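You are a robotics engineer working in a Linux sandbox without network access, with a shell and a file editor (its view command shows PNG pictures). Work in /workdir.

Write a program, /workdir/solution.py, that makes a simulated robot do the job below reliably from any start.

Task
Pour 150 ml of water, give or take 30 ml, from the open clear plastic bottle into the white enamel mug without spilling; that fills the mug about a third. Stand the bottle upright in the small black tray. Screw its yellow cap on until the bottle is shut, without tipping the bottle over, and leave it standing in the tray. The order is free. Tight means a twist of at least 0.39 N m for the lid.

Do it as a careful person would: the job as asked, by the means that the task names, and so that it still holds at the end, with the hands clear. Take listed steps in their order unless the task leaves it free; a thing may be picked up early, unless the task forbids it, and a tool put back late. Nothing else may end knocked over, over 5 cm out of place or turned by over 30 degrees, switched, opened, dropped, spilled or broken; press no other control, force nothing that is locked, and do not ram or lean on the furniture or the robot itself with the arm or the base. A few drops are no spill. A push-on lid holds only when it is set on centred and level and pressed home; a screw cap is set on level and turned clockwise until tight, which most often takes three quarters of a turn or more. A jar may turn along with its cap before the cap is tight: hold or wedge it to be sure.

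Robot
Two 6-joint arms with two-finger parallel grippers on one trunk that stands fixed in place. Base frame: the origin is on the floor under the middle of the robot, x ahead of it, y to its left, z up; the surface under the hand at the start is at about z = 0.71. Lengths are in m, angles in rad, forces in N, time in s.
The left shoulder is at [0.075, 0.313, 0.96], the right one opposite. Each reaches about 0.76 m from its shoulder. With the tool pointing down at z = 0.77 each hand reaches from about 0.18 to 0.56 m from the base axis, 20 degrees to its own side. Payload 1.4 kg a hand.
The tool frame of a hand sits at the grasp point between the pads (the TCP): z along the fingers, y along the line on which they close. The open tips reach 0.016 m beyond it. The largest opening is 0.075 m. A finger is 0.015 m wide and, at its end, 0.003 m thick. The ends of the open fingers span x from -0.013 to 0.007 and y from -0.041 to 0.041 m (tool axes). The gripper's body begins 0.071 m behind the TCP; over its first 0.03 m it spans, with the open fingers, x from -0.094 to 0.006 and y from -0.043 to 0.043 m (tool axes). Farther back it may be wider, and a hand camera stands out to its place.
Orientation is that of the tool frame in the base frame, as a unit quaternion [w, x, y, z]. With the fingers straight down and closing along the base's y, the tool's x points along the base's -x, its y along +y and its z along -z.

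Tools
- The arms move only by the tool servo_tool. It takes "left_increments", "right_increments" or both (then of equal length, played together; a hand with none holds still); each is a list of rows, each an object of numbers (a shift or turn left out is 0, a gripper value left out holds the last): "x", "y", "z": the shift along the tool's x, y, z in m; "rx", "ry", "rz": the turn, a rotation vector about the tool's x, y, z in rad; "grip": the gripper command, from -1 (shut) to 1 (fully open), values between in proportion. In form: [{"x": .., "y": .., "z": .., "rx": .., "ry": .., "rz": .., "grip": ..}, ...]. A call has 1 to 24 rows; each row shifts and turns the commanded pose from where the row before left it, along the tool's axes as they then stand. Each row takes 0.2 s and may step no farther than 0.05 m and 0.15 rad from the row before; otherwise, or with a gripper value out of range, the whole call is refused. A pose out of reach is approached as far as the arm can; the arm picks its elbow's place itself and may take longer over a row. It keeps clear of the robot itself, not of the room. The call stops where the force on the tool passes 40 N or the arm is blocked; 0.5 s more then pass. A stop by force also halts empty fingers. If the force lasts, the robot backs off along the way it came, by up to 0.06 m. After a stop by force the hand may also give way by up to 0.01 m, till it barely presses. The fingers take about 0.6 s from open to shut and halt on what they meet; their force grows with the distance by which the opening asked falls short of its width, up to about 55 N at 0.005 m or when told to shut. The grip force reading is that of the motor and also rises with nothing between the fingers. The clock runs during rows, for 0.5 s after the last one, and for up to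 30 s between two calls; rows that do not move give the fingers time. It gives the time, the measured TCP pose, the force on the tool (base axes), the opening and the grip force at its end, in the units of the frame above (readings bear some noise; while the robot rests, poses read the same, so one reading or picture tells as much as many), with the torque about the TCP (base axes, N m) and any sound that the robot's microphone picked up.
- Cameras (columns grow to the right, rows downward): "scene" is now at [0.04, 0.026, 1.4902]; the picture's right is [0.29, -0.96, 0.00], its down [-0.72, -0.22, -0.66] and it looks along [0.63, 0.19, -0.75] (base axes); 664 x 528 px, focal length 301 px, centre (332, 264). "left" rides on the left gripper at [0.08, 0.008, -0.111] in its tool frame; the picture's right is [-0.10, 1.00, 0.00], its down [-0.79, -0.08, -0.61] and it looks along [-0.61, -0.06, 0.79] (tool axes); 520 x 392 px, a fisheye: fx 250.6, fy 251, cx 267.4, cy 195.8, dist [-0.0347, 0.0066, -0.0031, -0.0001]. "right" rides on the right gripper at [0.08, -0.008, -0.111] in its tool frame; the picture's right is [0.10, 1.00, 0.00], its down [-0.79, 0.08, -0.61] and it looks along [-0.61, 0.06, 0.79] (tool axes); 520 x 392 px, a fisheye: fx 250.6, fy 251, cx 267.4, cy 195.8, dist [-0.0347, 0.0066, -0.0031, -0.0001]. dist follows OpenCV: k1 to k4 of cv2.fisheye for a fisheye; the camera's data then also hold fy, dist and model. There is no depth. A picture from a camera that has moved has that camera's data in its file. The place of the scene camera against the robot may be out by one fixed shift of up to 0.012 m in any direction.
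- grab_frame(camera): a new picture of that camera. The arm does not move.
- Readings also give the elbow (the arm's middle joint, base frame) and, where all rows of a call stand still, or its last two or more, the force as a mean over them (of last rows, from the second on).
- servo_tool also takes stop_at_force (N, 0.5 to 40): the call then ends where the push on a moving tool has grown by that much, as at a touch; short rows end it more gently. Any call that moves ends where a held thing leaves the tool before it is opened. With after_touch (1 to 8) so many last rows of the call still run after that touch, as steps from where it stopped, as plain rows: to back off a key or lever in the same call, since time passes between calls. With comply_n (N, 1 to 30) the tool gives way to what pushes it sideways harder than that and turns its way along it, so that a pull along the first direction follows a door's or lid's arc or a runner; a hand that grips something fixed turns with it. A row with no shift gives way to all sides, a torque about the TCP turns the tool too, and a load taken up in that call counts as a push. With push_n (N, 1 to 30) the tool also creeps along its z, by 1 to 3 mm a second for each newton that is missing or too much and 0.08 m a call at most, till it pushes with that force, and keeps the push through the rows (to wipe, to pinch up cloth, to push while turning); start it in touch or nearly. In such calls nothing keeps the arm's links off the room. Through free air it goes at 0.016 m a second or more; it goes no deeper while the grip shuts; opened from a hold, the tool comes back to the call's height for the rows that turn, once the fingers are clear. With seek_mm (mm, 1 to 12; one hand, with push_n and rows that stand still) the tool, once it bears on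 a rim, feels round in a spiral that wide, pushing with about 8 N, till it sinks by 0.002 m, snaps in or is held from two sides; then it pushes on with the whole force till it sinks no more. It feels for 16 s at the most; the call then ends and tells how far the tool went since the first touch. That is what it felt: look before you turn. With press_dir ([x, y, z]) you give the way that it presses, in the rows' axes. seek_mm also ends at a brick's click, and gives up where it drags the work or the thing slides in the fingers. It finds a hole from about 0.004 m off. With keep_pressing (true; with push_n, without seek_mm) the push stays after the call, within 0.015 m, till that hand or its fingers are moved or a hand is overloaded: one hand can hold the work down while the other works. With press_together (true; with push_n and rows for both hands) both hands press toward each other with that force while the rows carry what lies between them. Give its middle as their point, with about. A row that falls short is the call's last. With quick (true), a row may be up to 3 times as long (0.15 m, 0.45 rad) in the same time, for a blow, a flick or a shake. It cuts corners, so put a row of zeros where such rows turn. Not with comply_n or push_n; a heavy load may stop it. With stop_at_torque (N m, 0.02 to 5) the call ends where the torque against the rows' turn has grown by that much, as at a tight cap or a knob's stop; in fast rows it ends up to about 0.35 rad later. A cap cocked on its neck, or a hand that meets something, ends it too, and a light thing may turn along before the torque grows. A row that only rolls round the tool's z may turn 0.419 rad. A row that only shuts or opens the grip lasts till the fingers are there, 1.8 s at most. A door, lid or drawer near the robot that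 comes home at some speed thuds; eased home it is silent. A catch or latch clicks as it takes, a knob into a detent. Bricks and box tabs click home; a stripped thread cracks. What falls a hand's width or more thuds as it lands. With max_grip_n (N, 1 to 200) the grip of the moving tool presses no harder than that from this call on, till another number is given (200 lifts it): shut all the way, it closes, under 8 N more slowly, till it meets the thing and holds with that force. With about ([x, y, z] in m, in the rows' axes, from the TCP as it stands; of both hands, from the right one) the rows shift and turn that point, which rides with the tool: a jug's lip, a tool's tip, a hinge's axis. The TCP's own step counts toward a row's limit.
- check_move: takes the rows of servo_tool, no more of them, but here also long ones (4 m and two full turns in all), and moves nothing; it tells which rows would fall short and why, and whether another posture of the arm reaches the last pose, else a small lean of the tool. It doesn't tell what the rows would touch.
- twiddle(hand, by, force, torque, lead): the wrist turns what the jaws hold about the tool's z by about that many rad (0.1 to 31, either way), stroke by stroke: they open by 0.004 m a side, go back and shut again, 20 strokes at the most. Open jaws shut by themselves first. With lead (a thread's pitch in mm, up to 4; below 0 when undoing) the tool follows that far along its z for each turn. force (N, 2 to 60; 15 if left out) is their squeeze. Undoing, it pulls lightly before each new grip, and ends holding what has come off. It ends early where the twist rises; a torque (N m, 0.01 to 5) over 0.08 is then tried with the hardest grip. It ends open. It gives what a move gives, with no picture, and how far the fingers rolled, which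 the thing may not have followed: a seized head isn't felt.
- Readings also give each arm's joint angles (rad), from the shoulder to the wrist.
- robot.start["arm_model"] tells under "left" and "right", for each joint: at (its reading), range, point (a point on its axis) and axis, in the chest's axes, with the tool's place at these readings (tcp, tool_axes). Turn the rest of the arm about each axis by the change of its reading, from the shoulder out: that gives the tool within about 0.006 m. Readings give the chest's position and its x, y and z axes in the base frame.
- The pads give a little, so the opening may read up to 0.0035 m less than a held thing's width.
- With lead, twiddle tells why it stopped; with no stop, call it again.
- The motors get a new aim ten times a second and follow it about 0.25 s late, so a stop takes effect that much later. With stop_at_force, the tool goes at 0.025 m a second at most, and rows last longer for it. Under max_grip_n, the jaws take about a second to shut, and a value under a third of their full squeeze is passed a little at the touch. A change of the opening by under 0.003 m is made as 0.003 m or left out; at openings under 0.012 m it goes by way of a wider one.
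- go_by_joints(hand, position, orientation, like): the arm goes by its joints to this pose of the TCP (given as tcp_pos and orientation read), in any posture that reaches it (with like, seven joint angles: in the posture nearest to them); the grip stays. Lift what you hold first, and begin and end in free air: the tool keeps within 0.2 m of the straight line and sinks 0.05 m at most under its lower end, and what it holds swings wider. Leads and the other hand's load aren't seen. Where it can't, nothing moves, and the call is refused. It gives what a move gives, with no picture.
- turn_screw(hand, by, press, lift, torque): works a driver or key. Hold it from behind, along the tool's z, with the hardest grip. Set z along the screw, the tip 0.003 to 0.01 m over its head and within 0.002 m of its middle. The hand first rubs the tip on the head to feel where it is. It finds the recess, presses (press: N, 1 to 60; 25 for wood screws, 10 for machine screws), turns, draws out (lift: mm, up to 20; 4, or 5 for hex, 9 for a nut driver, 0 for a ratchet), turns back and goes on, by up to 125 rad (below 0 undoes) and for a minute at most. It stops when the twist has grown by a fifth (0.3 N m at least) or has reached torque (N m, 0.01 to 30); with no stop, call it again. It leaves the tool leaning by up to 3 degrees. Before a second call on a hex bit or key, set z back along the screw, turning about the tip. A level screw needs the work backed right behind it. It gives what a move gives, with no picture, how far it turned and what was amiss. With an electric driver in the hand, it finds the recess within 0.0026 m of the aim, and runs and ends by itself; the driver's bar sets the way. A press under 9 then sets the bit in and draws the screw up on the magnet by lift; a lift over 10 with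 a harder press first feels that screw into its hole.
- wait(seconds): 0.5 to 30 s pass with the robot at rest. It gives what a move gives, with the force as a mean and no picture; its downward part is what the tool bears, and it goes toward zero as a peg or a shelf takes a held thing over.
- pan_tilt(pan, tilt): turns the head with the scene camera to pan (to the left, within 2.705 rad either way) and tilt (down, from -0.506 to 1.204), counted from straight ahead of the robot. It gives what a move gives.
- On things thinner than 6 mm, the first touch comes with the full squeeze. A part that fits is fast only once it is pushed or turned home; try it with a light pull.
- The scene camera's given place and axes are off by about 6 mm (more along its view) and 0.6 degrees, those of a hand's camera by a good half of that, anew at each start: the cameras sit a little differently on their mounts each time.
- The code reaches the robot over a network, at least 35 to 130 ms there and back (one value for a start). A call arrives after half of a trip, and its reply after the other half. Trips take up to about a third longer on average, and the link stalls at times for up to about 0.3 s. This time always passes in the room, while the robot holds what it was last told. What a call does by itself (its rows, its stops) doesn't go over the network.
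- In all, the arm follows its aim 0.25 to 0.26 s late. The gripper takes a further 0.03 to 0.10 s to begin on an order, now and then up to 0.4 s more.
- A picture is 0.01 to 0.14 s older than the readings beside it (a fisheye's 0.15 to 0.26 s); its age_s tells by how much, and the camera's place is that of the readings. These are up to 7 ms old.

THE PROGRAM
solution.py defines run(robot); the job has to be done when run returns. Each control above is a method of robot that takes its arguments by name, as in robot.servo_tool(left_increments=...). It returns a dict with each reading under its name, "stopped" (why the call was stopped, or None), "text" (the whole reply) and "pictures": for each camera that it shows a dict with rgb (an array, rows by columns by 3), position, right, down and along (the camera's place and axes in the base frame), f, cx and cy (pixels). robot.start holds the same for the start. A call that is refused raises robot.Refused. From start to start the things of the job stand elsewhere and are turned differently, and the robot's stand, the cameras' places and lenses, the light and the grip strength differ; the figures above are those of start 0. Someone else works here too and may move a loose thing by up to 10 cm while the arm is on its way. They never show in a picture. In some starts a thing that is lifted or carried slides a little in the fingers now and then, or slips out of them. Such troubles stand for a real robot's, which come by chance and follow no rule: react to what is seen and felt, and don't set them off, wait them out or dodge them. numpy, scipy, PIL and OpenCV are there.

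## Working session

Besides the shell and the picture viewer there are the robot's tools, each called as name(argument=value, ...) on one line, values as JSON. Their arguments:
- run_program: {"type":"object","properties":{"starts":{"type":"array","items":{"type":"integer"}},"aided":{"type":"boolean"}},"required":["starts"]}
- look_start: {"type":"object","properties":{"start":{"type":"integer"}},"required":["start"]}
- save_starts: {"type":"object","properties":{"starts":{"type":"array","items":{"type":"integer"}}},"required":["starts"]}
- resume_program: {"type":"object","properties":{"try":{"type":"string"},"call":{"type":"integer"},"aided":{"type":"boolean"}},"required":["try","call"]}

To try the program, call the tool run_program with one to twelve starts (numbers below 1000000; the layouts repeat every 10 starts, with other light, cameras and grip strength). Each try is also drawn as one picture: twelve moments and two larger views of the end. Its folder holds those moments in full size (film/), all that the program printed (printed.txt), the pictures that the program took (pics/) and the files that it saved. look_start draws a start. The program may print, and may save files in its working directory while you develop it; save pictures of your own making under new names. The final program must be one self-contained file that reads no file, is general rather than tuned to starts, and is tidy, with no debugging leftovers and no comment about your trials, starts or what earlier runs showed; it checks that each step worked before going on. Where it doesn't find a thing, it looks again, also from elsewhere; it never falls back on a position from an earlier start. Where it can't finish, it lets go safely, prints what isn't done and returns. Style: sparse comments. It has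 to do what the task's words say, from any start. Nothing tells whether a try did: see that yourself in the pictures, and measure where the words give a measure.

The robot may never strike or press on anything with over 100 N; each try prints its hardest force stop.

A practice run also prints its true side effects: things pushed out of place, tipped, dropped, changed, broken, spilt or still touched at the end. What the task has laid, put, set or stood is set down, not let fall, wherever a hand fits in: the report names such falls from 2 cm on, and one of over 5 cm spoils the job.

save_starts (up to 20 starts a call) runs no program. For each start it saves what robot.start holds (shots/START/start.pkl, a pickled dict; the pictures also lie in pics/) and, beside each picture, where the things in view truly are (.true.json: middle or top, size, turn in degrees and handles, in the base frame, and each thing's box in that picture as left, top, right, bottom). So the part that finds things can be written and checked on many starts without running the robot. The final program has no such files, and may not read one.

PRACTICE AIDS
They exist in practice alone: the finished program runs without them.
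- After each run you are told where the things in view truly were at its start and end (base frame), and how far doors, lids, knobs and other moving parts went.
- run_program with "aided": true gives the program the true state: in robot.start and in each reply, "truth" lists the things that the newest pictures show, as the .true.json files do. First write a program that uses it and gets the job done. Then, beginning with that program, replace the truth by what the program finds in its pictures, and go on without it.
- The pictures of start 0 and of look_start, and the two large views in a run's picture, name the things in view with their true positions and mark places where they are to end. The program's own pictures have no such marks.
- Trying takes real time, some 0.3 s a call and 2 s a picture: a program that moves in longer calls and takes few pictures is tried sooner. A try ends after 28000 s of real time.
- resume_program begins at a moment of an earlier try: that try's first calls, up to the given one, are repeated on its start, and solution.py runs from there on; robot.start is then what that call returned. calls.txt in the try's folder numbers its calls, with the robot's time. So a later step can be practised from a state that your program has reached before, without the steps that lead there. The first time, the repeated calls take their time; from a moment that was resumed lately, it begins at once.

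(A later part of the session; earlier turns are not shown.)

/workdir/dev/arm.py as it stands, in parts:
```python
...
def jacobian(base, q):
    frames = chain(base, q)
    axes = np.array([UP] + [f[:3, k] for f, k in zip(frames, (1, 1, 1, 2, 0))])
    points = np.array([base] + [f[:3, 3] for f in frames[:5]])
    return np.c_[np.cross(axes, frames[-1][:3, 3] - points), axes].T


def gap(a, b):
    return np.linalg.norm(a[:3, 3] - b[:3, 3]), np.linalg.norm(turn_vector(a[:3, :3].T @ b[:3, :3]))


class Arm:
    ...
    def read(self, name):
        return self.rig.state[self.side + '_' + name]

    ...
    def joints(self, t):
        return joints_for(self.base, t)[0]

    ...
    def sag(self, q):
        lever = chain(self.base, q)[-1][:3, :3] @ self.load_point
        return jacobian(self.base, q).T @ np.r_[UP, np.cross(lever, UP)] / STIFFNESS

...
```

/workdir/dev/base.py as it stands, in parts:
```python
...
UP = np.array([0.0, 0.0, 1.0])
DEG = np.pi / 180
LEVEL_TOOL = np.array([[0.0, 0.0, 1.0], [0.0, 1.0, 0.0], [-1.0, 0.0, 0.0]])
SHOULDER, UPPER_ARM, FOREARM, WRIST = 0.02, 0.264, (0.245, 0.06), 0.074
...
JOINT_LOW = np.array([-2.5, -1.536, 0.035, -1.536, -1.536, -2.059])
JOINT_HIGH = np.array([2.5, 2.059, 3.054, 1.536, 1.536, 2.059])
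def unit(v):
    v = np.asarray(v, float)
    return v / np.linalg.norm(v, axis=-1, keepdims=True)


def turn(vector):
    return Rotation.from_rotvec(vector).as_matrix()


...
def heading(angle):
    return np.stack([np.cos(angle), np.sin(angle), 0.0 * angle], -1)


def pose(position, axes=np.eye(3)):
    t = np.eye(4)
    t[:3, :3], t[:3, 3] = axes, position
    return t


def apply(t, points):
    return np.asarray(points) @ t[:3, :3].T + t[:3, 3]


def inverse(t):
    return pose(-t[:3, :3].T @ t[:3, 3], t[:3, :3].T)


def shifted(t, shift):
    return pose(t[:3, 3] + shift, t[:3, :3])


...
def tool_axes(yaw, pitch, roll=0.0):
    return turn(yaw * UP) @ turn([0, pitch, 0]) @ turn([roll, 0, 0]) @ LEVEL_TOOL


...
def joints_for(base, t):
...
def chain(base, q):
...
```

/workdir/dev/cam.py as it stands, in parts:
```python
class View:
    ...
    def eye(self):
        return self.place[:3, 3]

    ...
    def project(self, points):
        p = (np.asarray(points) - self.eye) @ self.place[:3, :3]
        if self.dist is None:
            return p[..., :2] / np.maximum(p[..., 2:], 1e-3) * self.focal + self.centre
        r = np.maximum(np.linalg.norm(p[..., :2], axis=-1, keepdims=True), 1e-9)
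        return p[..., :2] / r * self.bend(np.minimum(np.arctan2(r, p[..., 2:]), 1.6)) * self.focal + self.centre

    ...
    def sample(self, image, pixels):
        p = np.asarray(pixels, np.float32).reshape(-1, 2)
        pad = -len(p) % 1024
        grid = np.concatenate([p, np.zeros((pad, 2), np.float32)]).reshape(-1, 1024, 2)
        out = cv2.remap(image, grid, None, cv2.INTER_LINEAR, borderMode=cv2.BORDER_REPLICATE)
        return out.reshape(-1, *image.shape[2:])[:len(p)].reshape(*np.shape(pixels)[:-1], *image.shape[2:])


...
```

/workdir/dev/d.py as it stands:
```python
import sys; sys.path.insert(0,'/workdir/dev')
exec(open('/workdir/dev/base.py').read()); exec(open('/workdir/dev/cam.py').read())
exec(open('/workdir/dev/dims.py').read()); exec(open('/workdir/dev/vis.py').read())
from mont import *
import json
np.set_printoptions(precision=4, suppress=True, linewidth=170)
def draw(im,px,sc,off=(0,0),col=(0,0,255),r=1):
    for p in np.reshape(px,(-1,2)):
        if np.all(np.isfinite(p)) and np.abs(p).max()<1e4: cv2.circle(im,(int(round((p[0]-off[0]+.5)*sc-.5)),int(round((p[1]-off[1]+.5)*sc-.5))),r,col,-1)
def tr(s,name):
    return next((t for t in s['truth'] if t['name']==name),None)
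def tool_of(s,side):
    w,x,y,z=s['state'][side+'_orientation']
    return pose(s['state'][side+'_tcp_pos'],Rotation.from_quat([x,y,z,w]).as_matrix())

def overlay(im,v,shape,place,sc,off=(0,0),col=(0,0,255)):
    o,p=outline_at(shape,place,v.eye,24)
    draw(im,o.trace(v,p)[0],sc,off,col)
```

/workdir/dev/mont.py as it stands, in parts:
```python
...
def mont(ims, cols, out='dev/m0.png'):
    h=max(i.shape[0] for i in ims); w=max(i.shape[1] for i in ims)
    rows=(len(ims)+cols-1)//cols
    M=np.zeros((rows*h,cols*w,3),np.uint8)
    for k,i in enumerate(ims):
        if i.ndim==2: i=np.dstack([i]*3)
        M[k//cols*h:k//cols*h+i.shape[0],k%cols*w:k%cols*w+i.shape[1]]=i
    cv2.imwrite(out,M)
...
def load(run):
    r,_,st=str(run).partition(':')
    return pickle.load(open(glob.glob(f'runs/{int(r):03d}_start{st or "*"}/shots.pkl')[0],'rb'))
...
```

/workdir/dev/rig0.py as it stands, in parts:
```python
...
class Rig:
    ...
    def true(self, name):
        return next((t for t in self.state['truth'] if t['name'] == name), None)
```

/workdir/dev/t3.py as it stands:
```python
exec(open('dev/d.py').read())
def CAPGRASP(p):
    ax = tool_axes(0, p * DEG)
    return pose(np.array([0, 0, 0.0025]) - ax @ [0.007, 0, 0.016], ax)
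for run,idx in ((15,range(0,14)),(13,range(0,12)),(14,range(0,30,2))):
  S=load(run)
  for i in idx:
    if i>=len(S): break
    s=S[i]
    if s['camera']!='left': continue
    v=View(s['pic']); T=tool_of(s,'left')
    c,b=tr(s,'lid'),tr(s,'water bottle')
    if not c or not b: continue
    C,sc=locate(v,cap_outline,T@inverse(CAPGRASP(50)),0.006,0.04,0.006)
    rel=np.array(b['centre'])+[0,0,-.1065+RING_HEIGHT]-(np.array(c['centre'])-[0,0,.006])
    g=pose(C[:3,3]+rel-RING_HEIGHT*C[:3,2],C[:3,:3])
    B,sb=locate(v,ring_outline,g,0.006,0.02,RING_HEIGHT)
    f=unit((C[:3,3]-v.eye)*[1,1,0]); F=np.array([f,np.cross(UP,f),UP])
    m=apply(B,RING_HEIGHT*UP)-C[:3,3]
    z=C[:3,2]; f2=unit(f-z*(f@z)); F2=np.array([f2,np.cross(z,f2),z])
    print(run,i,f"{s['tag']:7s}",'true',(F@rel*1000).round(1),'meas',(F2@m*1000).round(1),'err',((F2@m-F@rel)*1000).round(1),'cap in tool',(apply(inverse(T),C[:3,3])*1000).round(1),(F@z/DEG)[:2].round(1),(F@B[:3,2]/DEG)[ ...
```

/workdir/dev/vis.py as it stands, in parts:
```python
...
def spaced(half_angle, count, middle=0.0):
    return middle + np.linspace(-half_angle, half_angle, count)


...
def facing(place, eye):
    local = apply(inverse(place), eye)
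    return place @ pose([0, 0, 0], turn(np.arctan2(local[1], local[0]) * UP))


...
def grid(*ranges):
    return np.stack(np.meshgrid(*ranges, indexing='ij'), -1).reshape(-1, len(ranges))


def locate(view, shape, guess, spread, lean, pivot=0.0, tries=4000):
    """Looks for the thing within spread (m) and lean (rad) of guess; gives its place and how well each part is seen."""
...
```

View /workdir/dev/m0.png

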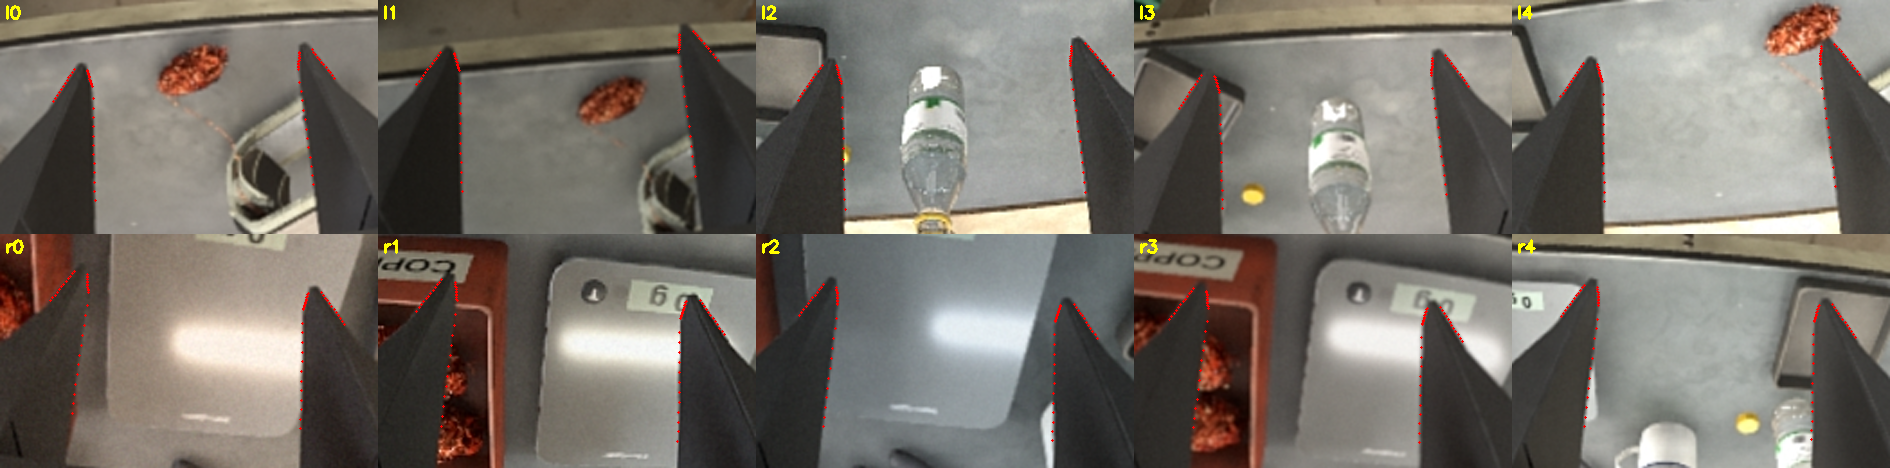

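```bash
cd /workdir; python3 - <<'EOF'
import json
for i in (0,3,4,7,12):
    T={t['name']:t for t in json.load(open(f'shots/{i}/pics/000_scene.true.json'))['things']}
    print([ (n,T[n]['size'],T[n]['foot_top_z']) for n in ('lid','water bottle','enamel mug','small tray') if n in T])
EOF
cat dev/cal2.py; python3 dev/mont.py 12 | tr '\n' ';'
```

```text
[('lid', [0.032, 0.032, 0.013], [0.71, 0.723]), ('water bottle', [0.064, 0.064, 0.213], [0.71, 0.923]), ('enamel mug', [0.118, 0.086, 0.08], [0.71, 0.79]), ('small tray', [0.15, 0.13, 0.03], [0.71, 0.74])]
[('water bottle', [0.064, 0.064, 0.213], [0.71, 0.923]), ('enamel mug', [0.118, 0.086, 0.08], [0.71, 0.79]), ('small tray', [0.15, 0.13, 0.03], [0.71, 0.74])]
[('water bottle', [0.064, 0.064, 0.213], [0.71, 0.923]), ('enamel mug', [0.118, 0.086, 0.08], [0.71, 0.79]), ('small tray', [0.15, 0.13, 0.03], [0.71, 0.74])]
[('water bottle', [0.064, 0.064, 0.213], [0.71, 0.923]), ('enamel mug', [0.118, 0.086, 0.08], [0.71, 0.79]), ('small tray', [0.15, 0.13, 0.03], [0.71, 0.74])]
[('lid', [0.032, 0.032, 0.013], [0.71, 0.723]), ('water bottle', [0.064, 0.064, 0.213], [0.71, 0.923]), ('enamel mug', [0.118, 0.086, 0.08], [0.71, 0.79]), ('small tray', [0.15, 0.13, 0.03], [0.71, 0.74])]
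exec(open('dev/cal.py').read().split("if __name__")[0])
C=pickle.load(open('dev/cal.pkl','rb'))
skip={('6:6',9),('3',9),('3',10),('3',11),('3',2)}
D=[];cache={}
for run,i,pl in C:
    if (run,i) in skip: continue
    if run=='6:10' and i>12: continue
    if run not in cache: cache[run]=load(run)
    s=cache[run][i]; v=View(s['pic']); pr=v.place; v.place=pl
    T=json.load(open(f"shots/{run.partition(':')[2] or 0}/pics/000_scene.true.json"))['things']
    D.append([run,i,s,v,pr,T])
names=['BOTTLE_RADIUS','LABEL_FOOT','LABEL_LINE','RING_RADIUS','RING_HEIGHT','RH1','MUG_RIM','RIM_HALF','MUG_WALL','MUGOFF','CAP_RADIUS','CAP_TOP','CAP_HEIGHT','TH0','TH1','TRAY_FLOOR','TRAY_WALL','TRAY_HEIGHT']
G=globals(); G.update(RH1=.002,MUGOFF=.016,TH0=.075,TH1=.065)
def setd(x):
    G.update(zip(names,x)); G['RING_HALF']=(.0006,RH1); G['TRAY_HALF']=(TH0,TH1)
def places(T):
    P=true_places(T)
    t=next(t for t in T if t['name']=='enamel mug')
    P['mug']=shifted(P['mug'],(0.016-MUGOFF)*heading(t['yaw']*DEG))
    return P
x=np.array([G[n] for n in names]); x0=x.copy(); sg=np.array([.0003 if n in ('TH0','TH1','TRAY_HEIGHT') else .003 for n in names])
for it,reach in enumerate((3,3,2,2,1.5,1.5,1.5,1.5)):
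    setd(x); A=np.diag(1/sg**2); b=-(x-x0)/sg**2; tot=[]
    for d in D:
        v=d[3]; P=places(d[5]); M=cam_fit(v,P,(reach,),d[4]); p0=v.place
        def r(y,z):
            setd(y); PP=places(d[5]); v.place=moved_cam(p0,z)
            return resid(v,[(m[0],PP[m[0]])+m[2:] for m in M],.5)/.5
        r0=r(x,np.zeros(6)); tot.append(np.sqrt(np.mean(r0**2)))
        J=np.array([(r(x+1e-5*e,np.zeros(6))-r0)/1e-5 for e in np.eye(len(x))]).T
        K=np.array([(r(x,1e-3*e)-r0)/1e-3 for e in np.eye(6)]).T
        setd(x); v.place=p0
        Pj=J-K@np.linalg.solve(K.T@K+np.eye(6)*.4,K.T@J)
        A+=Pj.T@Pj; b-=Pj.T@r0
    x=x+np.linalg.solve(A,b)
    print(it,np.mean(tot).round(3),{n:float(round(a*1000,1)) for n,a in zip(names,x)})
setd(x)
ims=[]
for run,i,s,v,pr,T in D:
    P=places(T); cam_fit(v,P,(1.5,),pr)
    E=v.place@inverse(pr); tool=tool_of(s,s['camera'])
    print(run,i,s['camera'],'tcp err mm',((apply(E,tool[:3,3])-tool[:3,3])*1000).round(1),'rot',(turn_vector(E[:3,:3])/DEG).round(1),'q',np.array(s['state'][s['camera']+'_joint angles']).round(2))
    if (run,i) in (('6:10',10),('6:10',7),('6:10',2),('6:6',15)):
        im=bgr(s,2,(60,0,500,230),f'{run} {i}')
        for k in P: overlay(im,v,SH[k],P[k],2,(60,0))
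        ims.append(im)
pickle.dump([(r,i,v.place) for r,i,s,v,pr,P in D],open('dev/cal2.pkl','wb'))
mont(ims,2)
0 scene all;1 right bottle;2 right bottle;3 right at;4 right held;5 scene held;6 right lifted;7 right over;8 right near;9 right down;10 right rest;11 right open;12 right stood;13 left cap;14 left cap;15 left at;16 left held;17 left lifted;18 left above;19 left above;20 scene above;21 right above;
```

```bash
cd /workdir; cat > dev/dims.py <<'EOF'

TABLE = 0.71
BOTTLE_RADIUS, BOTTLE_HEIGHT, LABEL_FOOT, LABEL_LINE = 0.0327, 0.213, 0.0618, 0.1108
RING_RADIUS, RING_HEIGHT, RING_HALF = 0.0153, 0.1987, (0.0006, 0.0022)
MUG_RIM, RIM_HALF, MUG_WALL, MUG_HEIGHT = 0.043, 0.0016, 0.0406, 0.08
MUG_BORE, MUG_FLOOR = 0.0393, 0.003
CAP_RADIUS, CAP_TOP, CAP_HEIGHT = 0.0158, 0.0152, 0.0127
TRAY_HALF, TRAY_HEIGHT, TRAY_WALL, TRAY_FLOOR = (0.075, 0.065), 0.03, 0.0035, 0.0035
FINGER_EDGES = (((0.003, 0.0375, 0.0148), (-0.004, 0.0375, 0.0148)),
                ((-0.008, 0.0376, 0.0124), (-0.037, 0.0401, -0.0112)),
                ((0.005, 0.0417, 0.0128), (0.005, 0.045, -0.0052)))
EOF
python3 dev/t3.py | cut -c1-150 | head -20
cat > dev/t5.py <<'EOF'
exec(open('dev/d.py').read())
S=load(4)
H=np.arange(0.002,0.078,0.0005); A=np.linspace(-1.2,1.2,49)
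def unwrap(v,M):
    M=facing(M,v.eye); eye=apply(inverse(M),v.eye)
    p=MUG_BORE*heading(np.pi+A)[None]+H[:,None,None]*UP
    s=(MUG_HEIGHT-p[...,2:])/(eye[2]-p[...,2:]); q=p+s*(eye-p)
    vis=(np.hypot(q[...,0],q[...,1])<MUG_RIM-0.005)|(q[...,0]<0)
    return v.sample(cv2.GaussianBlur(v.rgb.astype(np.float32),(0,0),.7),v.project(apply(M,p))),vis
ims=[];ref=None
for i in (33,37,41,44,45,48):
    v=View(S[i]['pic']); m=np.array(tr(S[i],'enamel mug')['centre']); 
    M,sup=locate(v,mug_outline,pose([m[0],m[1]+.0153,TABLE]),.03,.05,.07)
    U,vis=unwrap(v,M)
    if ref is None: ref=U
    d=np.log(U+10)-np.log(ref+10)
    ch=d[...,2]-d[...,0]; lu=d.mean(-1)
    print(i,M[:3,3],sup.round(2),'depr',np.arcsin(unit(v.eye-apply(M,.08*UP))@M[:3,2])/DEG)
    print('  ch',(np.nanmedian(np.where(vis,ch,np.nan),1)[::4]*100).round(0)); print('  lu',(np.nanmedian(np.where(vis,lu,np.nan),1)[::4]*100).round(0))
    im=np.hstack([U[...,::-1]*vis[...,None],np.dstack([128+ch*600]*3)*vis[...,None],np.dstack([128+lu*600]*3)*vis[...,None]])
    ims.append(cv2.resize(np.clip(im,0,255).astype(np.uint8)[::-1],None,fx=4,fy=2,interpolation=cv2.INTER_NEAREST))
mont(ims,3)
EOF
python3 dev/t5.py 2>&1 | grep -v Warn
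```

```text
15 0 start   true [ -9.    6.7 -46.8] meas [ -9.2   6.8 -45.1] err [-0.2  0.1  1.7] cap in tool [ 5.5  0.  21.8] [1. 0.] [0.8 0.4] [0.96 0.94 0.84] [0
15 1 hover   true [ -3.1  -0.5 -22.8] meas [ -2.8  -0.3 -21.9] err [0.3 0.2 0.9] cap in tool [ 5.3 -0.1 21.7] [1.3 0.1] [ 1.2 -0. ] [0.96 0.96 0.79] [
15 2 touch   true [ -5.8   0.4 -14.8] meas [ -5.    0.8 -14.2] err [0.8 0.4 0.6] cap in tool [ 5.7  0.  21.6] [0.6 0.2] [ 0.7 -0. ] [0.97 0.97 0.79] [
15 3 press   true [ -4.5  -0.  -14.8] meas [ -2.9   0.5 -14.2] err [1.6 0.6 0.6] cap in tool [ 5.5 -0.  21.4] [1.  0.3] [0.8 0.3] [0.97 0.97 0.79] [0.
15 4 ccw     true [ -5.7  -2.2 -14.8] meas [ -3.1  -1.6 -14.7] err [2.6 0.6 0.1] cap in tool [ 6.  -0.3 20.9] [ 1.1 -0.8] [ 1.3 -0.8] [0.93 0.88 0.38]
15 5 cw      true [ -8.1   0.4 -15.8] meas [ -7.    0.4 -13.6] err [ 1.  -0.1  2.2] cap in tool [ 5.4 -0.3 21.8] [ 0.6 -0.1] [0.6 0. ] [0.97 0.96 0.76
15 6 off     true [ -4.5  -0.  -36.8] meas [ -3.3  -0.3 -35.1] err [ 1.2 -0.3  1.7] cap in tool [ 5.7 -0.2 21.3] [ 1.4 -0. ] [1.2 0.2] [0.96 0.93 0.8 
15 7 hover   true [  4.5   0.  -25.8] meas [  4.    0.2 -25.1] err [-0.5  0.1  0.7] cap in tool [ 5.3 -0.  21.7] [1.2 0.1] [ 1.4 -0.1] [0.98 0.96 0.79
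15 8 touch   true [  3.6  -0.4 -14.8] meas [  5.1  -0.8 -14.1] err [ 1.5 -0.4  0.7] cap in tool [ 5.8 -0.3 21.4] [0.9 0.1] [1.  0.5] [0.96 0.94 0.79] 
15 9 press   true [  2.7  -0.9 -14.8] meas [  5.5  -1.2 -13.8] err [ 2.8 -0.3  1. ] cap in tool [ 5.8 -0.  21.6] [ 1.3 -0.1] [ 1.2 -0.3] [0.97 0.94 0.
15 10 ccw     true [  1.    0.2 -14.8] meas [  5.2   0.3 -14.5] err [4.2 0.1 0.3] cap in tool [ 6.  -0.2 21.2] [ 1.2 -0.2] [ 1.3 -0.2] [0.93 0.8  0.36
15 11 cw      true [ 0.9  0.4 -7.8] meas [ 2.5 -0.1 -7.4] err [ 1.6 -0.6  0.4] cap in tool [ 5.3  0.2 21.8] [1.4 0. ] [ 1.1 -0. ] [0.97 0.79 0.81] [0.
15 12 off     true [ 1.4  1.8 -7.8] meas [ 0.9 -0.1 -6.8] err [-0.4 -1.9  1. ] cap in tool [ 5.7 -0.  21.6] [ 1.8 -0.3] [ 1.4 -0.6] [0.99 0.83 0.71] [
15 13 hover   true [ 2.7  1.4 -7.8] meas [ 0.8 -0.1 -6.7] err [-1.8 -1.5  1.1] cap in tool [ 5.6 -0.2 21.6] [0.6 0.1] [ 0.4 -0.2] [0.97 0.85 0.87] [0.
13 0 start   true [ -9.    6.7 -46.8] meas [ -8.9   6.8 -45.2] err [0.1 0.1 1.6] cap in tool [ 5.6 -0.1 21.9] [1.1 0. ] [0.9 0.4] [0.97 0.95 0.82] [0.
13 1 hover   true [  0.   -2.2 -25.8] meas [  0.9  -1.4 -25.3] err [0.9 0.9 0.5] cap in tool [ 5.8 -0.3 21.7] [1.2 0.1] [1.1 0.3] [0.96 0.96 0.79] [0.
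13 2 near    true [ -0.4  -1.3 -14.8] meas [  1.9  -1.5 -14. ] err [ 2.3 -0.2  0.8] cap in tool [ 5.6 -0.3 21.8] [ 0.9 -0.1] [0.7 0.3] [0.97 0.88 0.78
13 3 touch   true [ -1.8  -0.9 -15.8] meas [  0.3  -1.2 -13.5] err [ 2.1 -0.3  2.3] cap in tool [ 5.3  0.2 21.7] [ 0.3 -0. ] [0.5 0.1] [0.97 0.92 0.75
13 4 press   true [ -0.9  -0.4 -14.8] meas [  0.9  -1.  -13.8] err [ 1.8 -0.6  1. ] cap in tool [ 5.7 -0.2 21.7] [0. 0.] [ 0.2 -0. ] [0.97 0.88 0.73] 
13 5 turn20  true [ 0.   0.  -7.8] meas [ 1.4  0.  -7.2] err [1.4 0.  0.6] cap in tool [ 5.7 -0.3 21.9] [1.6 0.6] [1.7 1. ] [0.96 0.89 0.8 ] [0.8]
33 [ 0.6249 -0.0802  0.7071] [0.83 0.78 0.86] depr 44.57328603108607
  ch [0. 0. 0. 0. 0. 0. 0. 0. 0. 0. 0. 0. 0. 0. 0. 0. 0. 0. 0. 0. 0. 0. 0. 0. 0. 0. 0. 0. 0. 0. 0. 0. 0. 0. 0. 0. 0. 0.]
  lu [0. 0. 0. 0. 0. 0. 0. 0. 0. 0. 0. 0. 0. 0. 0. 0. 0. 0. 0. 0. 0. 0. 0. 0. 0. 0. 0. 0. 0. 0. 0. 0. 0. 0. 0. 0. 0. 0.]
37 [ 0.6251 -0.0806  0.7072] [0.8  0.79 0.86] depr 44.51945482936764
  ch [ 0.  0.  0.  0.  0. -0.  0.  0.  0.  0.  0. -0. -0. -0. -0. -0.  0. -0. -0. -0. -0.  0.  0.  0.  0.  0.  0. -0. -0. -0. -0. -0. -0. -0. -0.  0.  0. -0.]
  lu [7. 6. 6. 5. 6. 5. 6. 6. 5. 5. 5. 4. 4. 4. 4. 5. 5. 5. 5. 5. 5. 6. 6. 6. 6. 6. 6. 6. 6. 6. 5. 5. 6. 6. 6. 6. 7. 5.]
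41 [ 0.6263 -0.0817  0.7072] [0.83 0.81 0.86] depr 44.420735000832764
  ch [ 8.  7.  6.  5.  3.  2.  1.  0.  0. -0. -0. -0. -0. -0. -0.  0.  0.  0.  1.  1.  0.  0.  0.  0.  0.  0.  0. -0. -0. -0. -0. -0. -0. -0. -0.  0.  0.  0.]
  lu [25. 25. 23. 19. 14. 11.  8.  7.  8.  8.  8.  7.  7.  7.  7.  7.  7.  7.  7.  7.  7.  7.  6.  5.  6.  5.  5.  5.  4.  4.  4.  4.  5.  5.  5.  5.  5.  4.]
44 [ 0.6262 -0.0821  0.7076] [0.83 0.75 0.89] depr 43.87620841478869
  ch [ 9.  9.  9.  9.  8.  6.  4.  2.  1.  1.  1.  0.  0. -0.  0.  0.  0.  0.  0.  0.  0.  0.  0.  0.  0.  0.  0.  0.  0.  0.  0. -0. -0. -0.  0.  0.  0.  0.]
  lu [16. 18. 17. 14. 12. 10.  6.  3.  3.  5.  5.  3.  2.  2.  2.  2.  2.  2.  2.  1.  1.  0.  0.  1.  0. -0. -1. -1. -1. -1. -2. -2. -1. -1. -1. -1. -2. -2.]
45 [ 0.6263 -0.0822  0.7076] [0.83 0.75 0.89] depr 43.94712731087061
  ch [ 9. 10. 10. 10. 10. 10. 10.  9.  6.  4.  2.  1.  0.  0.  1.  1.  1.  1.  1.  0.  0.  0.  0.  0.  0.  0.  0.  0.  0.  0.  0.  0.  0.  0.  0.  0.  0.  0.]
  lu [21. 23. 23. 20. 17. 15. 12. 10.  9.  8.  7.  6.  5.  5.  5.  5.  6.  5.  5.  4.  4.  4.  4.  4.  4.  4.  3.  3.  2.  2.  1.  1.  1.  2.  1.  1.  0.  0.]
48 [ 0.6226 -0.0467  0.7066] [0.88 0.94 0.74] depr 46.88270016263477
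  ch [ 9.  9. 10. 10. 10. 11. 11. 10.  9.  7.  4.  2.  1.  1.  1.  1.  2.  2.  2.  2.  2.  2.  2.  2.  2.  2.  2.  2.  2.  2.  2.  3.  3.  2.  3.  3.  4.  4.]
  lu [ 9. 12. 12. 10.  6.  3.  0. -1. -2. -4. -4. -4. -4. -1. -0.  0.  1.  1.  2.  2.  1.  1.  1.  1.  1.  1.  1.  1.  2.  3.  4.  5.  5.  7.  7.  7.  7.  6.]
```

View /workdir/dev/m0.png

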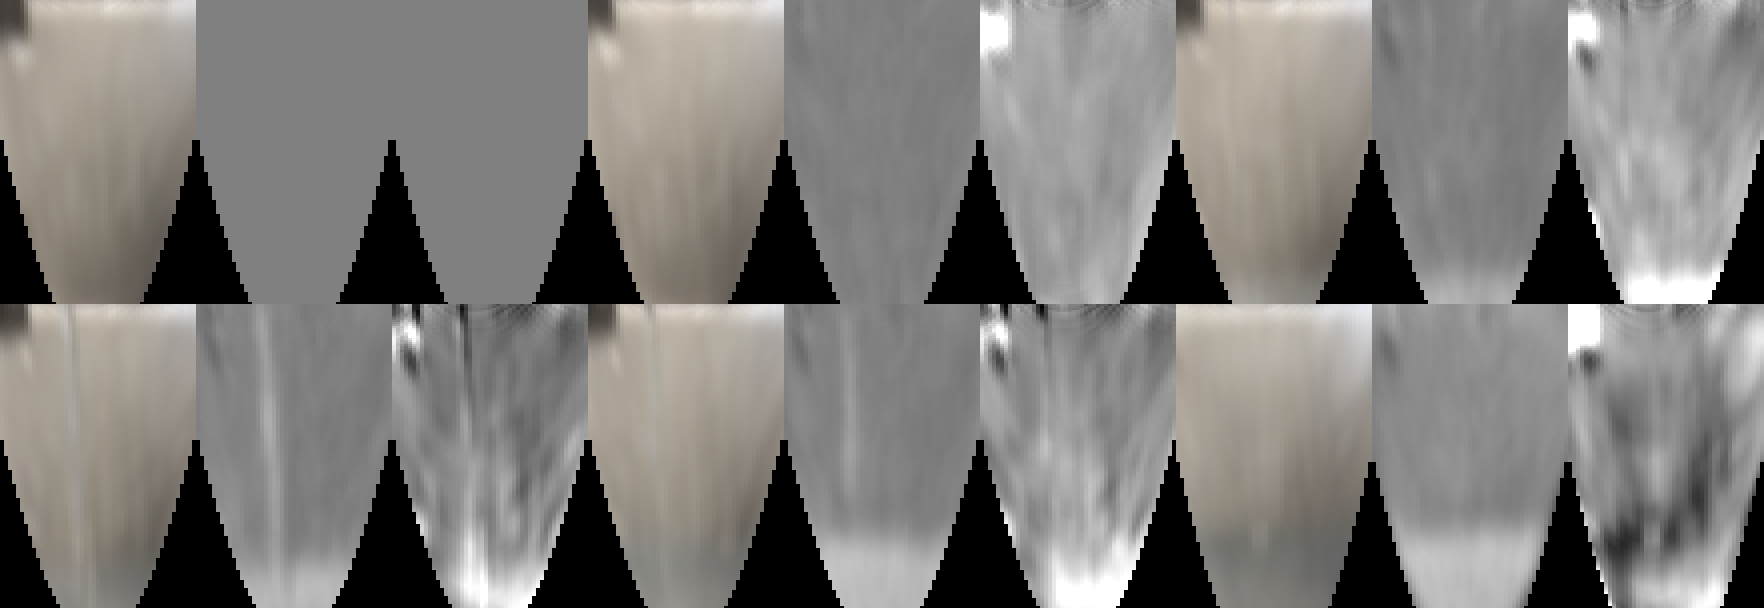

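```bash
cd /workdir; python3 - <<'EOF'
import numpy as np
P=np.array([(0,.026),(.004,.030),(.010,.0315),(.135,.0315),(.143,.0295),(.186,.011),(.213,.011)])
g=np.stack(np.meshgrid(np.arange(-.032,.032,.0006),np.arange(-.032,.032,.0006),np.arange(0.001,.213,.0006),indexing='ij'),-1).reshape(-1,3)
g=g[np.hypot(g[:,0],g[:,1])<np.interp(g[:,2],*P.T)]
T=np.arange(40,106,4.);V=[]
for t in np.radians(T):
    h=g[:,2]*np.cos(t)-g[:,0]*np.sin(t); V.append((h<.213*np.cos(t)-.011*np.sin(t)).sum()*.6**3/1000)
print([(t,round(v),round(-s,1)) for t,v,s in zip(T.tolist(),V,np.gradient(V,T).tolist())])
EOF
cat > dev/room.py <<'EOF'


FINGER_BALLS = np.array([
    (0.002, 0.001, 0.012, 0.005), (0.0, 0.004, -0.006, 0.007), (-0.02, 0.004, -0.006, 0.006),
    (-0.004, 0.009, -0.028, 0.01), (-0.03, 0.009, -0.026, 0.01), (-0.052, 0.009, -0.032, 0.008),
    (-0.006, 0.015, -0.05, 0.012), (-0.04, 0.015, -0.05, 0.012), (-0.082, 0.015, -0.052, 0.012)])
PALM_BALLS = np.array([(x, y, -0.067, 0.018) for x in (-0.012, -0.044, -0.076) for y in (-0.03, 0, 0.03)]
                      + [(-0.044, 0, z, 0.033) for z in (-0.105, -0.135, -0.165, -0.19)])
CAMERA_BALLS = np.array([(0.01, 0, -0.14, 0.012), (0.045, 0, -0.13, 0.012), (0.082, 0, -0.12, 0.018)])
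SOLIDS = {'bottle': ((0.033, 0.15), (0.025, 0.17), (0.017, 0.213)), 'mug': ((0.045, 0.08), (0.06, 0.07)), 'cap': ((0.016, 0.013),)}


def placed(t, balls):
    return np.c_[apply(t, balls[:, :3]), balls[:, 3]]


def hand_balls(opening):
    finger = FINGER_BALLS + [0, opening / 2, 0, 0]
    return np.r_[finger, finger * [1, -1, 1, 1], PALM_BALLS]


def arm_balls(base, t, opening):
    frames = chain(base, joints_for(base, t)[0])
    motor = placed(frames[2], np.array([(WRIST, 0, 0.055, 0.034), (WRIST, 0, 0.09, 0.034)]))
    forearm = np.c_[np.linspace(frames[1][:3, 3], frames[2][:3, 3], 7), np.full(7, 0.045)]
    return np.r_[placed(t, np.r_[hand_balls(opening), CAMERA_BALLS]), motor, forearm]


def bottle_balls(place):
    heights = np.linspace(0.02, 0.2, 8)
    return placed(place, np.c_[np.outer(heights, UP), np.interp(heights, [0.14, 0.19], [0.035, 0.017])])


def gap_between(a, b):
    return np.min(np.linalg.norm(a[:, None, :3] - b[:, :3], axis=-1) - a[:, 3:] - b[:, 3])


def gap_to(balls, name, place):
    p = apply(inverse(place), balls[:, :3])
    if name == 'tray':
        beyond = [np.c_[np.abs(p[:, :2]) - TRAY_HALF, p[:, 2] - TRAY_HEIGHT]]
    else:
        beyond = [np.c_[np.hypot(p[:, 0], p[:, 1]) - radius, p[:, 2] - top] for radius, top in SOLIDS[name]]
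    return min(np.min(np.linalg.norm(np.maximum(d, 0), axis=1) + np.minimum(d.max(1), 0) - balls[:, 3]) for d in beyond)


def sight_gap(eye, points, balls):
    """How wide the lines of sight from eye to points pass by the balls."""
    lines, centres = points - eye, balls[:, :3] - eye
    along = np.clip(lines @ centres.T / (lines ** 2).sum(-1, keepdims=True), 0, 1)
    return np.min(np.linalg.norm(along[..., None] * lines[..., None, :] - centres, axis=-1) - balls[:, 3], axis=(-1, -2))


GRIP_ON_BOTTLE = pose([0.004, 0, 0.108], tool_axes(0, 12 * DEG))
LIP_RADIUS, CARRY_HEIGHT = 0.0125, 0.10


def grip_on_cap(pitch):
    axes = tool_axes(0, pitch)
    return pose(0.0025 * UP - axes @ [0.007, 0, 0.016], axes)


def headed(place, yaw):
    y = unit(np.cross(place[:3, 2], heading(yaw)))
    return pose(place[:3, 3], np.array([np.cross(y, place[:3, 2]), y, place[:3, 2]]).T)


def yaw_of(t):
    return np.arctan2(-t[0, 1], t[1, 1])


def pouring(mug, yaw, side, tilt):
    """The bottle's pose at this tilt, with its lip over the mug from well before any water comes."""
    toward = heading(yaw + side * np.pi / 2)
    axes = turn(tilt * np.cross(UP, toward)) @ turn(yaw * UP)
    short = 0.012 + 0.105 * max(0.0, np.sin(50 * DEG) - np.sin(tilt))
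    height = max(MUG_HEIGHT + 0.065, CARRY_HEIGHT + BOTTLE_HEIGHT * np.cos(tilt) + 0.02 * np.sin(tilt))
    return pose(mug + height * UP - short * toward - axes @ [0, side * LIP_RADIUS, BOTTLE_HEIGHT], axes)


class Planner:
    """Chooses poses by their ease: the least room (m) left to things, to the arm's limits and to its strength."""

    def __init__(self):
        self.things = {}

    def room(self, balls, skip=(), floor=TABLE, others=None):
        gaps = [gap_to(balls, name, place) for name, place in self.things.items() if name not in skip]
        body = balls[2 * len(FINGER_BALLS):]
        gaps.append(np.min(body[:, 2] - body[:, 3]) - floor)
        return min(gaps + ([] if others is None else [gap_between(balls, others) - 0.01]))

    def ease(self, arm, poses, opening=0.075, weight=0.0, **surroundings):
        least = 0.03
        for t in poses:
            q, margin = joints_for(arm.base, t)
            least = min(least, 2 * margin - 0.01)
            if least < -0.02:
                break
            droop = weight and weight * np.linalg.norm(jacobian(arm.base, q)[:3] @ arm.sag(q))
            least = min(least, 0.057 - droop, self.room(arm_balls(arm.base, t, opening), **surroundings))
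        return least

    def bottle_grip(self, arm, bottle, weight, offsets=np.linspace(-0.7, 0.7, 15)):
        plans = []
        for offset in offsets:
            yaw = arm.bearing(bottle[:3, 3]) + offset
            grip = pose(bottle[:3, 3], turn(yaw * UP)) @ GRIP_ON_BOTTLE
            way = [shifted(grip, up * UP - back * heading(yaw)) for back, up in ((0, 0), (0.045, 0), (0.08, 0.01), (0.16, 0.06))]
            ease = min(self.ease(arm, way, skip=('bottle',)), self.ease(arm, [shifted(grip, 0.05 * UP)], weight=weight, skip=('bottle',)))
            plans.append((ease - 0.005 * abs(offset), yaw))
        return max(plans)

    def pour(self, arm, weight):
        mug, plans = self.things['mug'][:3, 3], []
        for offset in np.linspace(-0.2, 1.0, 13):
            yaw = arm.bearing(mug) - arm.inward * offset
            way = [pouring(mug, yaw, arm.inward, tilt * DEG) @ GRIP_ON_BOTTLE for tilt in (0, 40, 70, 85, 97)]
            plans.append((self.ease(arm, way, 0.06, weight, skip=('bottle',)) - 0.004 * abs(offset - 0.5), yaw))
        return max(plans)

    def cap_grip(self, arm, skip=()):
        cap, plans = self.things['cap'][:3, 3], []
        for pitch, offset in grid(np.arange(40, 61, 5) * DEG, np.linspace(-1.0, 1.0, 21)):
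            yaw = arm.bearing(cap) + offset
            grip = pose(cap, turn(yaw * UP)) @ grip_on_cap(pitch)
            ease = self.ease(arm, [grip @ pose([0, 0, -back]) for back in (0, 0.04, 0.08, 0.12)], 0.053, skip=('cap', *skip))
            plans.append((ease - 0.004 * abs(offset) - 0.02 * abs(pitch - 52 * DEG), yaw, pitch))
        return max(plans)

    def screwing(self, holder, capper, stroke):
        bottle, plans = self.things['bottle'], []
        for offset in np.linspace(-0.6, 0.6, 9):
            ease, hold_yaw = self.bottle_grip(holder, bottle, 0, [offset])
            others = arm_balls(holder.base, pose(bottle[:3, 3], turn(hold_yaw * UP)) @ GRIP_ON_BOTTLE, 0.06)
            others = others[np.hypot(*(others[:, :2] - bottle[:2, 3]).T) > 0.06]
            for middle in np.linspace(-0.6, 0.6, 9):
                yaws = capper.bearing(bottle[:3, 3]) + middle + spaced(stroke / 2, 3)[::-1]
                way = [pose(bottle[:3, 3] + 0.204 * UP, turn(yaw * UP)) @ inverse(capper.held) for yaw in yaws]
                both = min(ease, self.ease(capper, way, 0.045, skip=('bottle',), others=others))
                plans.append((both - 0.004 * (abs(offset) + abs(middle)), hold_yaw, yaws[0]))
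        return max(plans)

    def viewpoint(self, arm, points, others, screens, slope, skip=()):
        """A pose from which the hand's camera sees all points, looking down on the first at about this slope."""
        random, count = np.random.default_rng(1), 20000
        bearing = arm.bearing(points[0])
        away, down = bearing + random.uniform(-0.6, 0.6, count), slope + random.uniform(-0.15, 0.15, count)
        distance = random.uniform(0.24, 0.5, count)
        eyes = points[0] + distance[:, None] * (np.outer(np.sin(down), UP) - np.cos(down)[:, None] * heading(away))
        angles = random.uniform([bearing - 1.0, 0.0, -1.9], [bearing + 1.0, 1.4, 1.9], (count, 3))
        axes = Rotation.from_euler('ZYX', angles).as_matrix() @ LEVEL_TOOL
        lens = arm.mount[:3, 3]
        local = (points - eyes[:, None]) @ axes + lens
        rays = unit(local - lens) @ arm.mount[:3, :3]
        good = np.flatnonzero(((rays[..., 2] > 0.68) & (rays[..., 1] > -0.57) & (rays[..., 1] < 0.15)).all(1))
        good = good[sight_gap(lens, local[good], hand_balls(0.075)) > 0.006]
        merits = -0.1 * distance - 0.04 * np.abs(down - slope) + 0.02 * rays[..., 2].min(1)
        best = (-np.inf, arm.tool)
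        for k in good[np.argsort(-merits[good])]:
            if merits[k] + 0.03 < best[0]:
                break
            t = pose(eyes[k] - axes[k] @ lens, axes[k])
            if joints_for(arm.base, t)[1] > 0.008:
                ease = min(self.ease(arm, [t], floor=TABLE + 0.15, skip=skip), self.ease(arm, [t], others=others, skip=skip) * 2 - 0.03,
                           3 * sight_gap(eyes[k], points, screens))
                best = max(best, (merits[k] + ease, t), key=lambda plan: plan[0])
        return best[1]

    def route(self, arm, t, opening, **surroundings):
        """Tool poses along the freest of some ways that rise at the start and sink at the end."""
        start, end = arm.joints(arm.tool), arm.joints(t)
        ends = min(self.ease(arm, [arm.tool, t], opening, **surroundings), 0.025)
        best = (-np.inf, [t])
        for lifts in sorted(grid(*[np.arange(4) * 0.17] * 2).tolist(), key=sum):
            raised = [np.clip(q + lift * np.array([0, -1, 0, 1, 0, 0]), JOINT_LOW + 0.06, JOINT_HIGH - 0.06) for q, lift in zip((start, end), lifts)]
            knots = [start, *raised, end]
            legs = [[chain(arm.base, q)[-1] for q in np.linspace(a, b, int(np.abs(b - a).max() / 0.07) + 2)[1:]] for a, b in zip(knots, knots[1:])]
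            ease = self.ease(arm, sum(legs, []), opening, **surroundings)
            if gap(legs[1][0], legs[1][-1])[0] > 0.1:
                ease = min(ease, self.ease(arm, legs[1], opening, floor=TABLE + 0.16, **surroundings))
            best = max(best, (ease, sum(legs, [])), key=lambda plan: plan[0])
            if ease > ends - 0.003:
                break
        return best[1]
EOF
cat > dev/t6.py <<'EOF'
exec(open('dev/d.py').read()); exec(open('dev/arm.py').read()); exec(open('dev/room.py').read())
class A(Arm):
    def __init__(s,side):
        s.side=side; s.inward=-1 if side=='left' else 1; s.base=np.array([.06,-.3*s.inward,.96]); s.load_point=np.zeros(3)
        d=pickle.load(open('shots/0/start.pkl','rb')); s.mount=inverse(tool_of({'state':d},side))@View(d['pictures'][side]).place
    tool=np.eye(4)
L,R=A('left'),A('right')
CAPS=[(.62,.03),(.67,.08),(.62,-.02),(.67,.08),(.67,-.07),(.67,-.02),(.62,-.02),(.67,.08),(.67,.03),(.67,.08)]
def layout(i):
    T={}
    for k in (i,i+10): T.update({t['name']:t for t in json.load(open(f'shots/{k}/pics/000_scene.true.json'))['things']})
    at=lambda n:np.array(T[n]['centre'][:2]+[TABLE])
    return dict(bottle=pose(at('water bottle')),mug=pose(at('enamel mug')-.0153*heading(T['enamel mug']['yaw']*DEG)),tray=pose(at('small tray'),turn(T['small tray']['yaw']*DEG*UP)),cap=pose([*CAPS[i],TABLE]))
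if __name__=='__main__':
  for i in range(10):
    P=Planner(); P.things=layout(i); t0=time.time()
    f=lambda p,a,n:f"{p[0]*1000:3.0f}/{(p[1]-a.bearing(P.things[n][:3,3]))/DEG:3.0f}"+(f"/{p[2]/DEG:.0f}" if len(p)>2 else '')
    line=f'L{i}'
    for a in (L,R): line+=f' {a.side[0]}: grip '+f(P.bottle_grip(a,P.things['bottle'],4.8),a,'bottle')+' pour '+f(P.pour(a,4.8),a,'mug')
    P.things['bottle']=pose(P.things['tray'][:3,3]+TRAY_FLOOR*UP)
    for a in (L,R): line+=f' |{a.side[0]}: tray '+f(P.bottle_grip(a,P.things['bottle'],4.8),a,'bottle')+' cap '+f(P.cap_grip(a),a,'cap')+' '+f(P.cap_grip(a,('bottle',)),a,'cap')
    for h,c in ((R,L),(L,R)):
        c.held=inverse(grip_on_cap(50*DEG)); p=P.screwing(h,c,60*DEG); b=P.things['bottle'][:3,3]
        line+=f' scr {p[0]*1000:.0f}/{(p[1]-h.bearing(b))/DEG:.0f}/{(p[2]-c.bearing(b))/DEG:.0f}'
    print(line,f'{time.time()-t0:.1f}s')
EOF
python3 dev/t6.py
```

```text
[(40.0, 505, 0.1), (44.0, 505, 0.1), (48.0, 504, 0.2), (52.0, 503, 0.2), (56.0, 502, 0.4), (60.0, 500, 1.2), (64.0, 493, 2.4), (68.0, 480, 4.1), (72.0, 460, 6.9), (76.0, 426, 12.2), (80.0, 362, 19.0), (84.0, 274, 22.8), (88.0, 180, 22.6), (92.0, 93, 19.0), (96.0, 28, 10.9), (100.0, 5, 3.5), (104.0, 0, 1.3)]
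L0 l: grip  18/ 40 pour  14/ 57 r: grip  -3/ 40 pour  17/-52 |l: tray  10/-40 cap  15/-40/45  15/-40/45 |r: tray  18/ 40 cap  -6/-40/40  -6/-40/40 scr 20/26/30 scr 26/-26/30 0.7s
L1 l: grip  20/ 40 pour  -6/ 34 r: grip  -3/-40 pour   4/-46 |l: tray  12/ 40 cap  25/ -6/45  25/ -6/45 |r: tray  11/ 40 cap -56/  0/40 -56/  0/40 scr 25/34/30 scr 26/-26/30 0.5s
L2 l: grip  17/-40 pour   3/ 46 r: grip   3/-40 pour  18/-52 |l: tray  11/ 40 cap  23/  0/50  23/  0/50 |r: tray  20/-40 cap  -0/ 29/50  12/-11/55 scr 26/26/30 scr 26/0/56 0.7s
L3 l: grip  18/ 40 pour   9/ 52 r: grip  -4/-40 pour  10/-52 |l: tray  13/ 40 cap   8/-34/40   8/-34/40 |r: tray  12/-40 cap -56/  0/40 -56/  0/40 scr 26/26/30 scr 26/-17/39 0.5s
L4 l: grip  -1/-40 pour -66/ 34 r: grip   0/ 40 pour  15/-57 |l: tray  14/ 40 cap -45/  0/40 -45/  0/40 |r: tray  12/ 40 cap  14/-11/45  14/-11/45 scr 26/26/30 scr 26/-26/30 0.5s
L5 l: grip  17/ 40 pour -23/ 46 r: grip  -3/-40 pour  14/-57 |l: tray  13/ 40 cap -22/-23/40 -20/  0/40 |r: tray  10/-40 cap   8/  0/40   8/  0/40 scr 26/17/21 scr 26/-26/30 0.4s
L6 l: grip  23/ 34 pour  14/ 57 r: grip   5/-40 pour  18/-52 |l: tray  17/ 40 cap  -9/-34/45  -7/-34/45 |r: tray  12/ 40 cap -21/ 34/55 -21/ 34/55 scr 26/26/30 scr 26/-26/30 0.6s
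L7 l: grip  20/ 40 pour  -6/ 34 r: grip -18/ 17 pour   4/-46 |l: tray  12/ 40 cap  14/-29/45  14/-29/45 |r: tray  11/-40 cap -56/  0/40 -56/  0/40 scr 26/26/30 scr 26/-17/39 0.5s
L8 l: grip  17/-40 pour -22/ 11 r: grip   2/-40 pour   9/-52 |l: tray   5/ 40 cap  14/  0/45  14/  0/45 |r: tray  14/ 40 cap -18/-11/40 -18/-11/40 scr -24/0/4 scr 26/-26/30 0.4s
L9 l: grip  17/-40 pour  -6/ 34 r: grip -12/-29 pour   4/-46 |l: tray  14/-40 cap  25/ -6/45  25/ -6/45 |r: tray  14/ 40 cap -56/  0/40 -56/  0/40 scr 25/34/30 scr 26/-26/30 0.5s
```

```bash
cd /workdir; cat > dev/t7.py <<'EOF'
src=open('dev/t6.py').read().split("if __name__")[0]; exec(src)
for i,a in ((6,L),(3,L),(5,R),(0,L)):
    P=Planner(); P.things=layout(i); P.things['bottle']=pose(P.things['tray'][:3,3]+TRAY_FLOOR*UP)
    print('L',i,{k:v[:2,3] for k,v in P.things.items()})
    cap=P.things['cap'][:3,3]
    for pitch in (42,50,58):
        line=f' p{pitch}'
        for off in (-50,-35,-20,0,20):
            G=pose(cap,turn((a.bearing(cap)+off*DEG)*UP))@grip_on_cap(pitch*DEG)
            B=np.concatenate([arm_balls(a.base,G@pose([0,0,-b]),.053) for b in (0,.04,.08,.12)])
            SOLIDS['m0']=SOLIDS['mug'][:1]
            line+=f' | {off}: m{joints_for(a.base,G)[1]*1000:.0f} '+' '.join(f'{n[0]}{gap_to(B,n,P.things[n])*1000:.0f}' for n in ('bottle','tray','mug'))+f'/{gap_to(B,"m0",P.things["mug"])*1000:.0f}'
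        print(line)
EOF
python3 dev/t7.py
```

```text
L 6 {'bottle': array([0.486, 0.049]), 'mug': array([ 0.6036, -0.1011]), 'tray': array([0.486, 0.049]), 'cap': array([ 0.62, -0.02])}
 p42 | -50: m-11 b12 t8 m8/20 | -35: m18 b0 t-10 m1/11 | -20: m37 b-26 t-10 m-6/3 | 0: m46 b-50 t-10 m-16/-5 | 20: m37 b-37 t-10 m-22/-10
 p50 | -50: m-30 b2 t10 m-0/10 | -35: m-6 b-10 t10 m-4/1 | -20: m9 b-15 t10 m-12/-6 | 0: m17 b-42 t10 m-20/-8 | 20: m9 b-19 t10 m-22/-9
 p58 | -50: m-50 b-2 t13 m-4/-1 | -35: m-33 b-8 t16 m-11/-9 | -20: m-22 b-13 t23 m-19/-13 | 0: m-16 b-42 t30 m-22/-10 | 20: m-22 b-13 t30 m-21/-11
L 3 {'bottle': array([0.516, 0.005]), 'mug': array([ 0.6878, -0.0087]), 'tray': array([0.516, 0.005]), 'cap': array([0.67, 0.08])}
 p42 | -50: m-15 b84 t52 m22/35 | -35: m14 b83 t49 m13/26 | -20: m33 b70 t41 m5/17 | 0: m43 b37 t29 m-2/7 | 20: m33 b-4 t-10 m-12/2
 p50 | -50: m-33 b84 t49 m12/25 | -35: m-10 b83 t47 m3/15 | -20: m6 b70 t42 m-1/7 | 0: m13 b37 t35 m-8/0 | 20: m6 b11 t11 m-14/-3
 p58 | -50: m-54 b84 t46 m1/15 | -35: m-37 b83 t45 m-4/5 | -20: m-25 b70 t42 m-5/-2 | 0: m-20 b44 t38 m-14/-6 | 20: m-25 b24 t31 m-16/-7
L 5 {'bottle': array([0.527, 0.026]), 'mug': array([ 0.72  , -0.1297]), 'tray': array([0.527, 0.026]), 'cap': array([ 0.67, -0.02])}
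 p42 | -50: m-37 b-31 t-10 m31/45 | -35: m-8 b-31 t-10 m24/38 | -20: m11 b-27 t-10 m20/33 | 0: m20 b16 t15 m12/24 | 20: m11 b47 t14 m-0/15
 p50 | -50: m-56 b-31 t10 m21/33 | -35: m-32 b-31 t10 m17/30 | -20: m-17 b-12 t10 m15/29 | 0: m-10 b15 t24 m11/22 | 20: m-17 b47 t20 m0/15
 p58 | -50: m-76 b-30 t30 m12/21 | -35: m-59 b-30 t30 m10/22 | -20: m-48 b7 t30 m12/24 | 0: m-42 b22 t34 m11/22 | 20: m-48 b47 t25 m2/17
L 0 {'bottle': array([ 0.489, -0.07 ]), 'mug': array([ 0.6237, -0.0727]), 'tray': array([ 0.489, -0.07 ]), 'cap': array([0.62, 0.03])}
 p42 | -50: m11 b78 t40 m31/45 | -35: m41 b77 t32 m22/35 | -20: m60 b77 t25 m13/27 | 0: m69 b60 t23 m6/18 | 20: m60 b27 t24 m-1/11
 p50 | -50: m-7 b72 t39 m20/34 | -35: m17 b77 t33 m11/25 | -20: m32 b78 t30 m5/17 | 0: m40 b61 t31 m1/12 | 20: m32 b27 t31 m-2/7
 p58 | -50: m-27 b68 t38 m10/21 | -35: m-10 b77 t35 m1/15 | -20: m2 b77 t36 m-3/8 | 0: m7 b61 t39 m-4/7 | 20: m2 b35 t43 m-4/4
```

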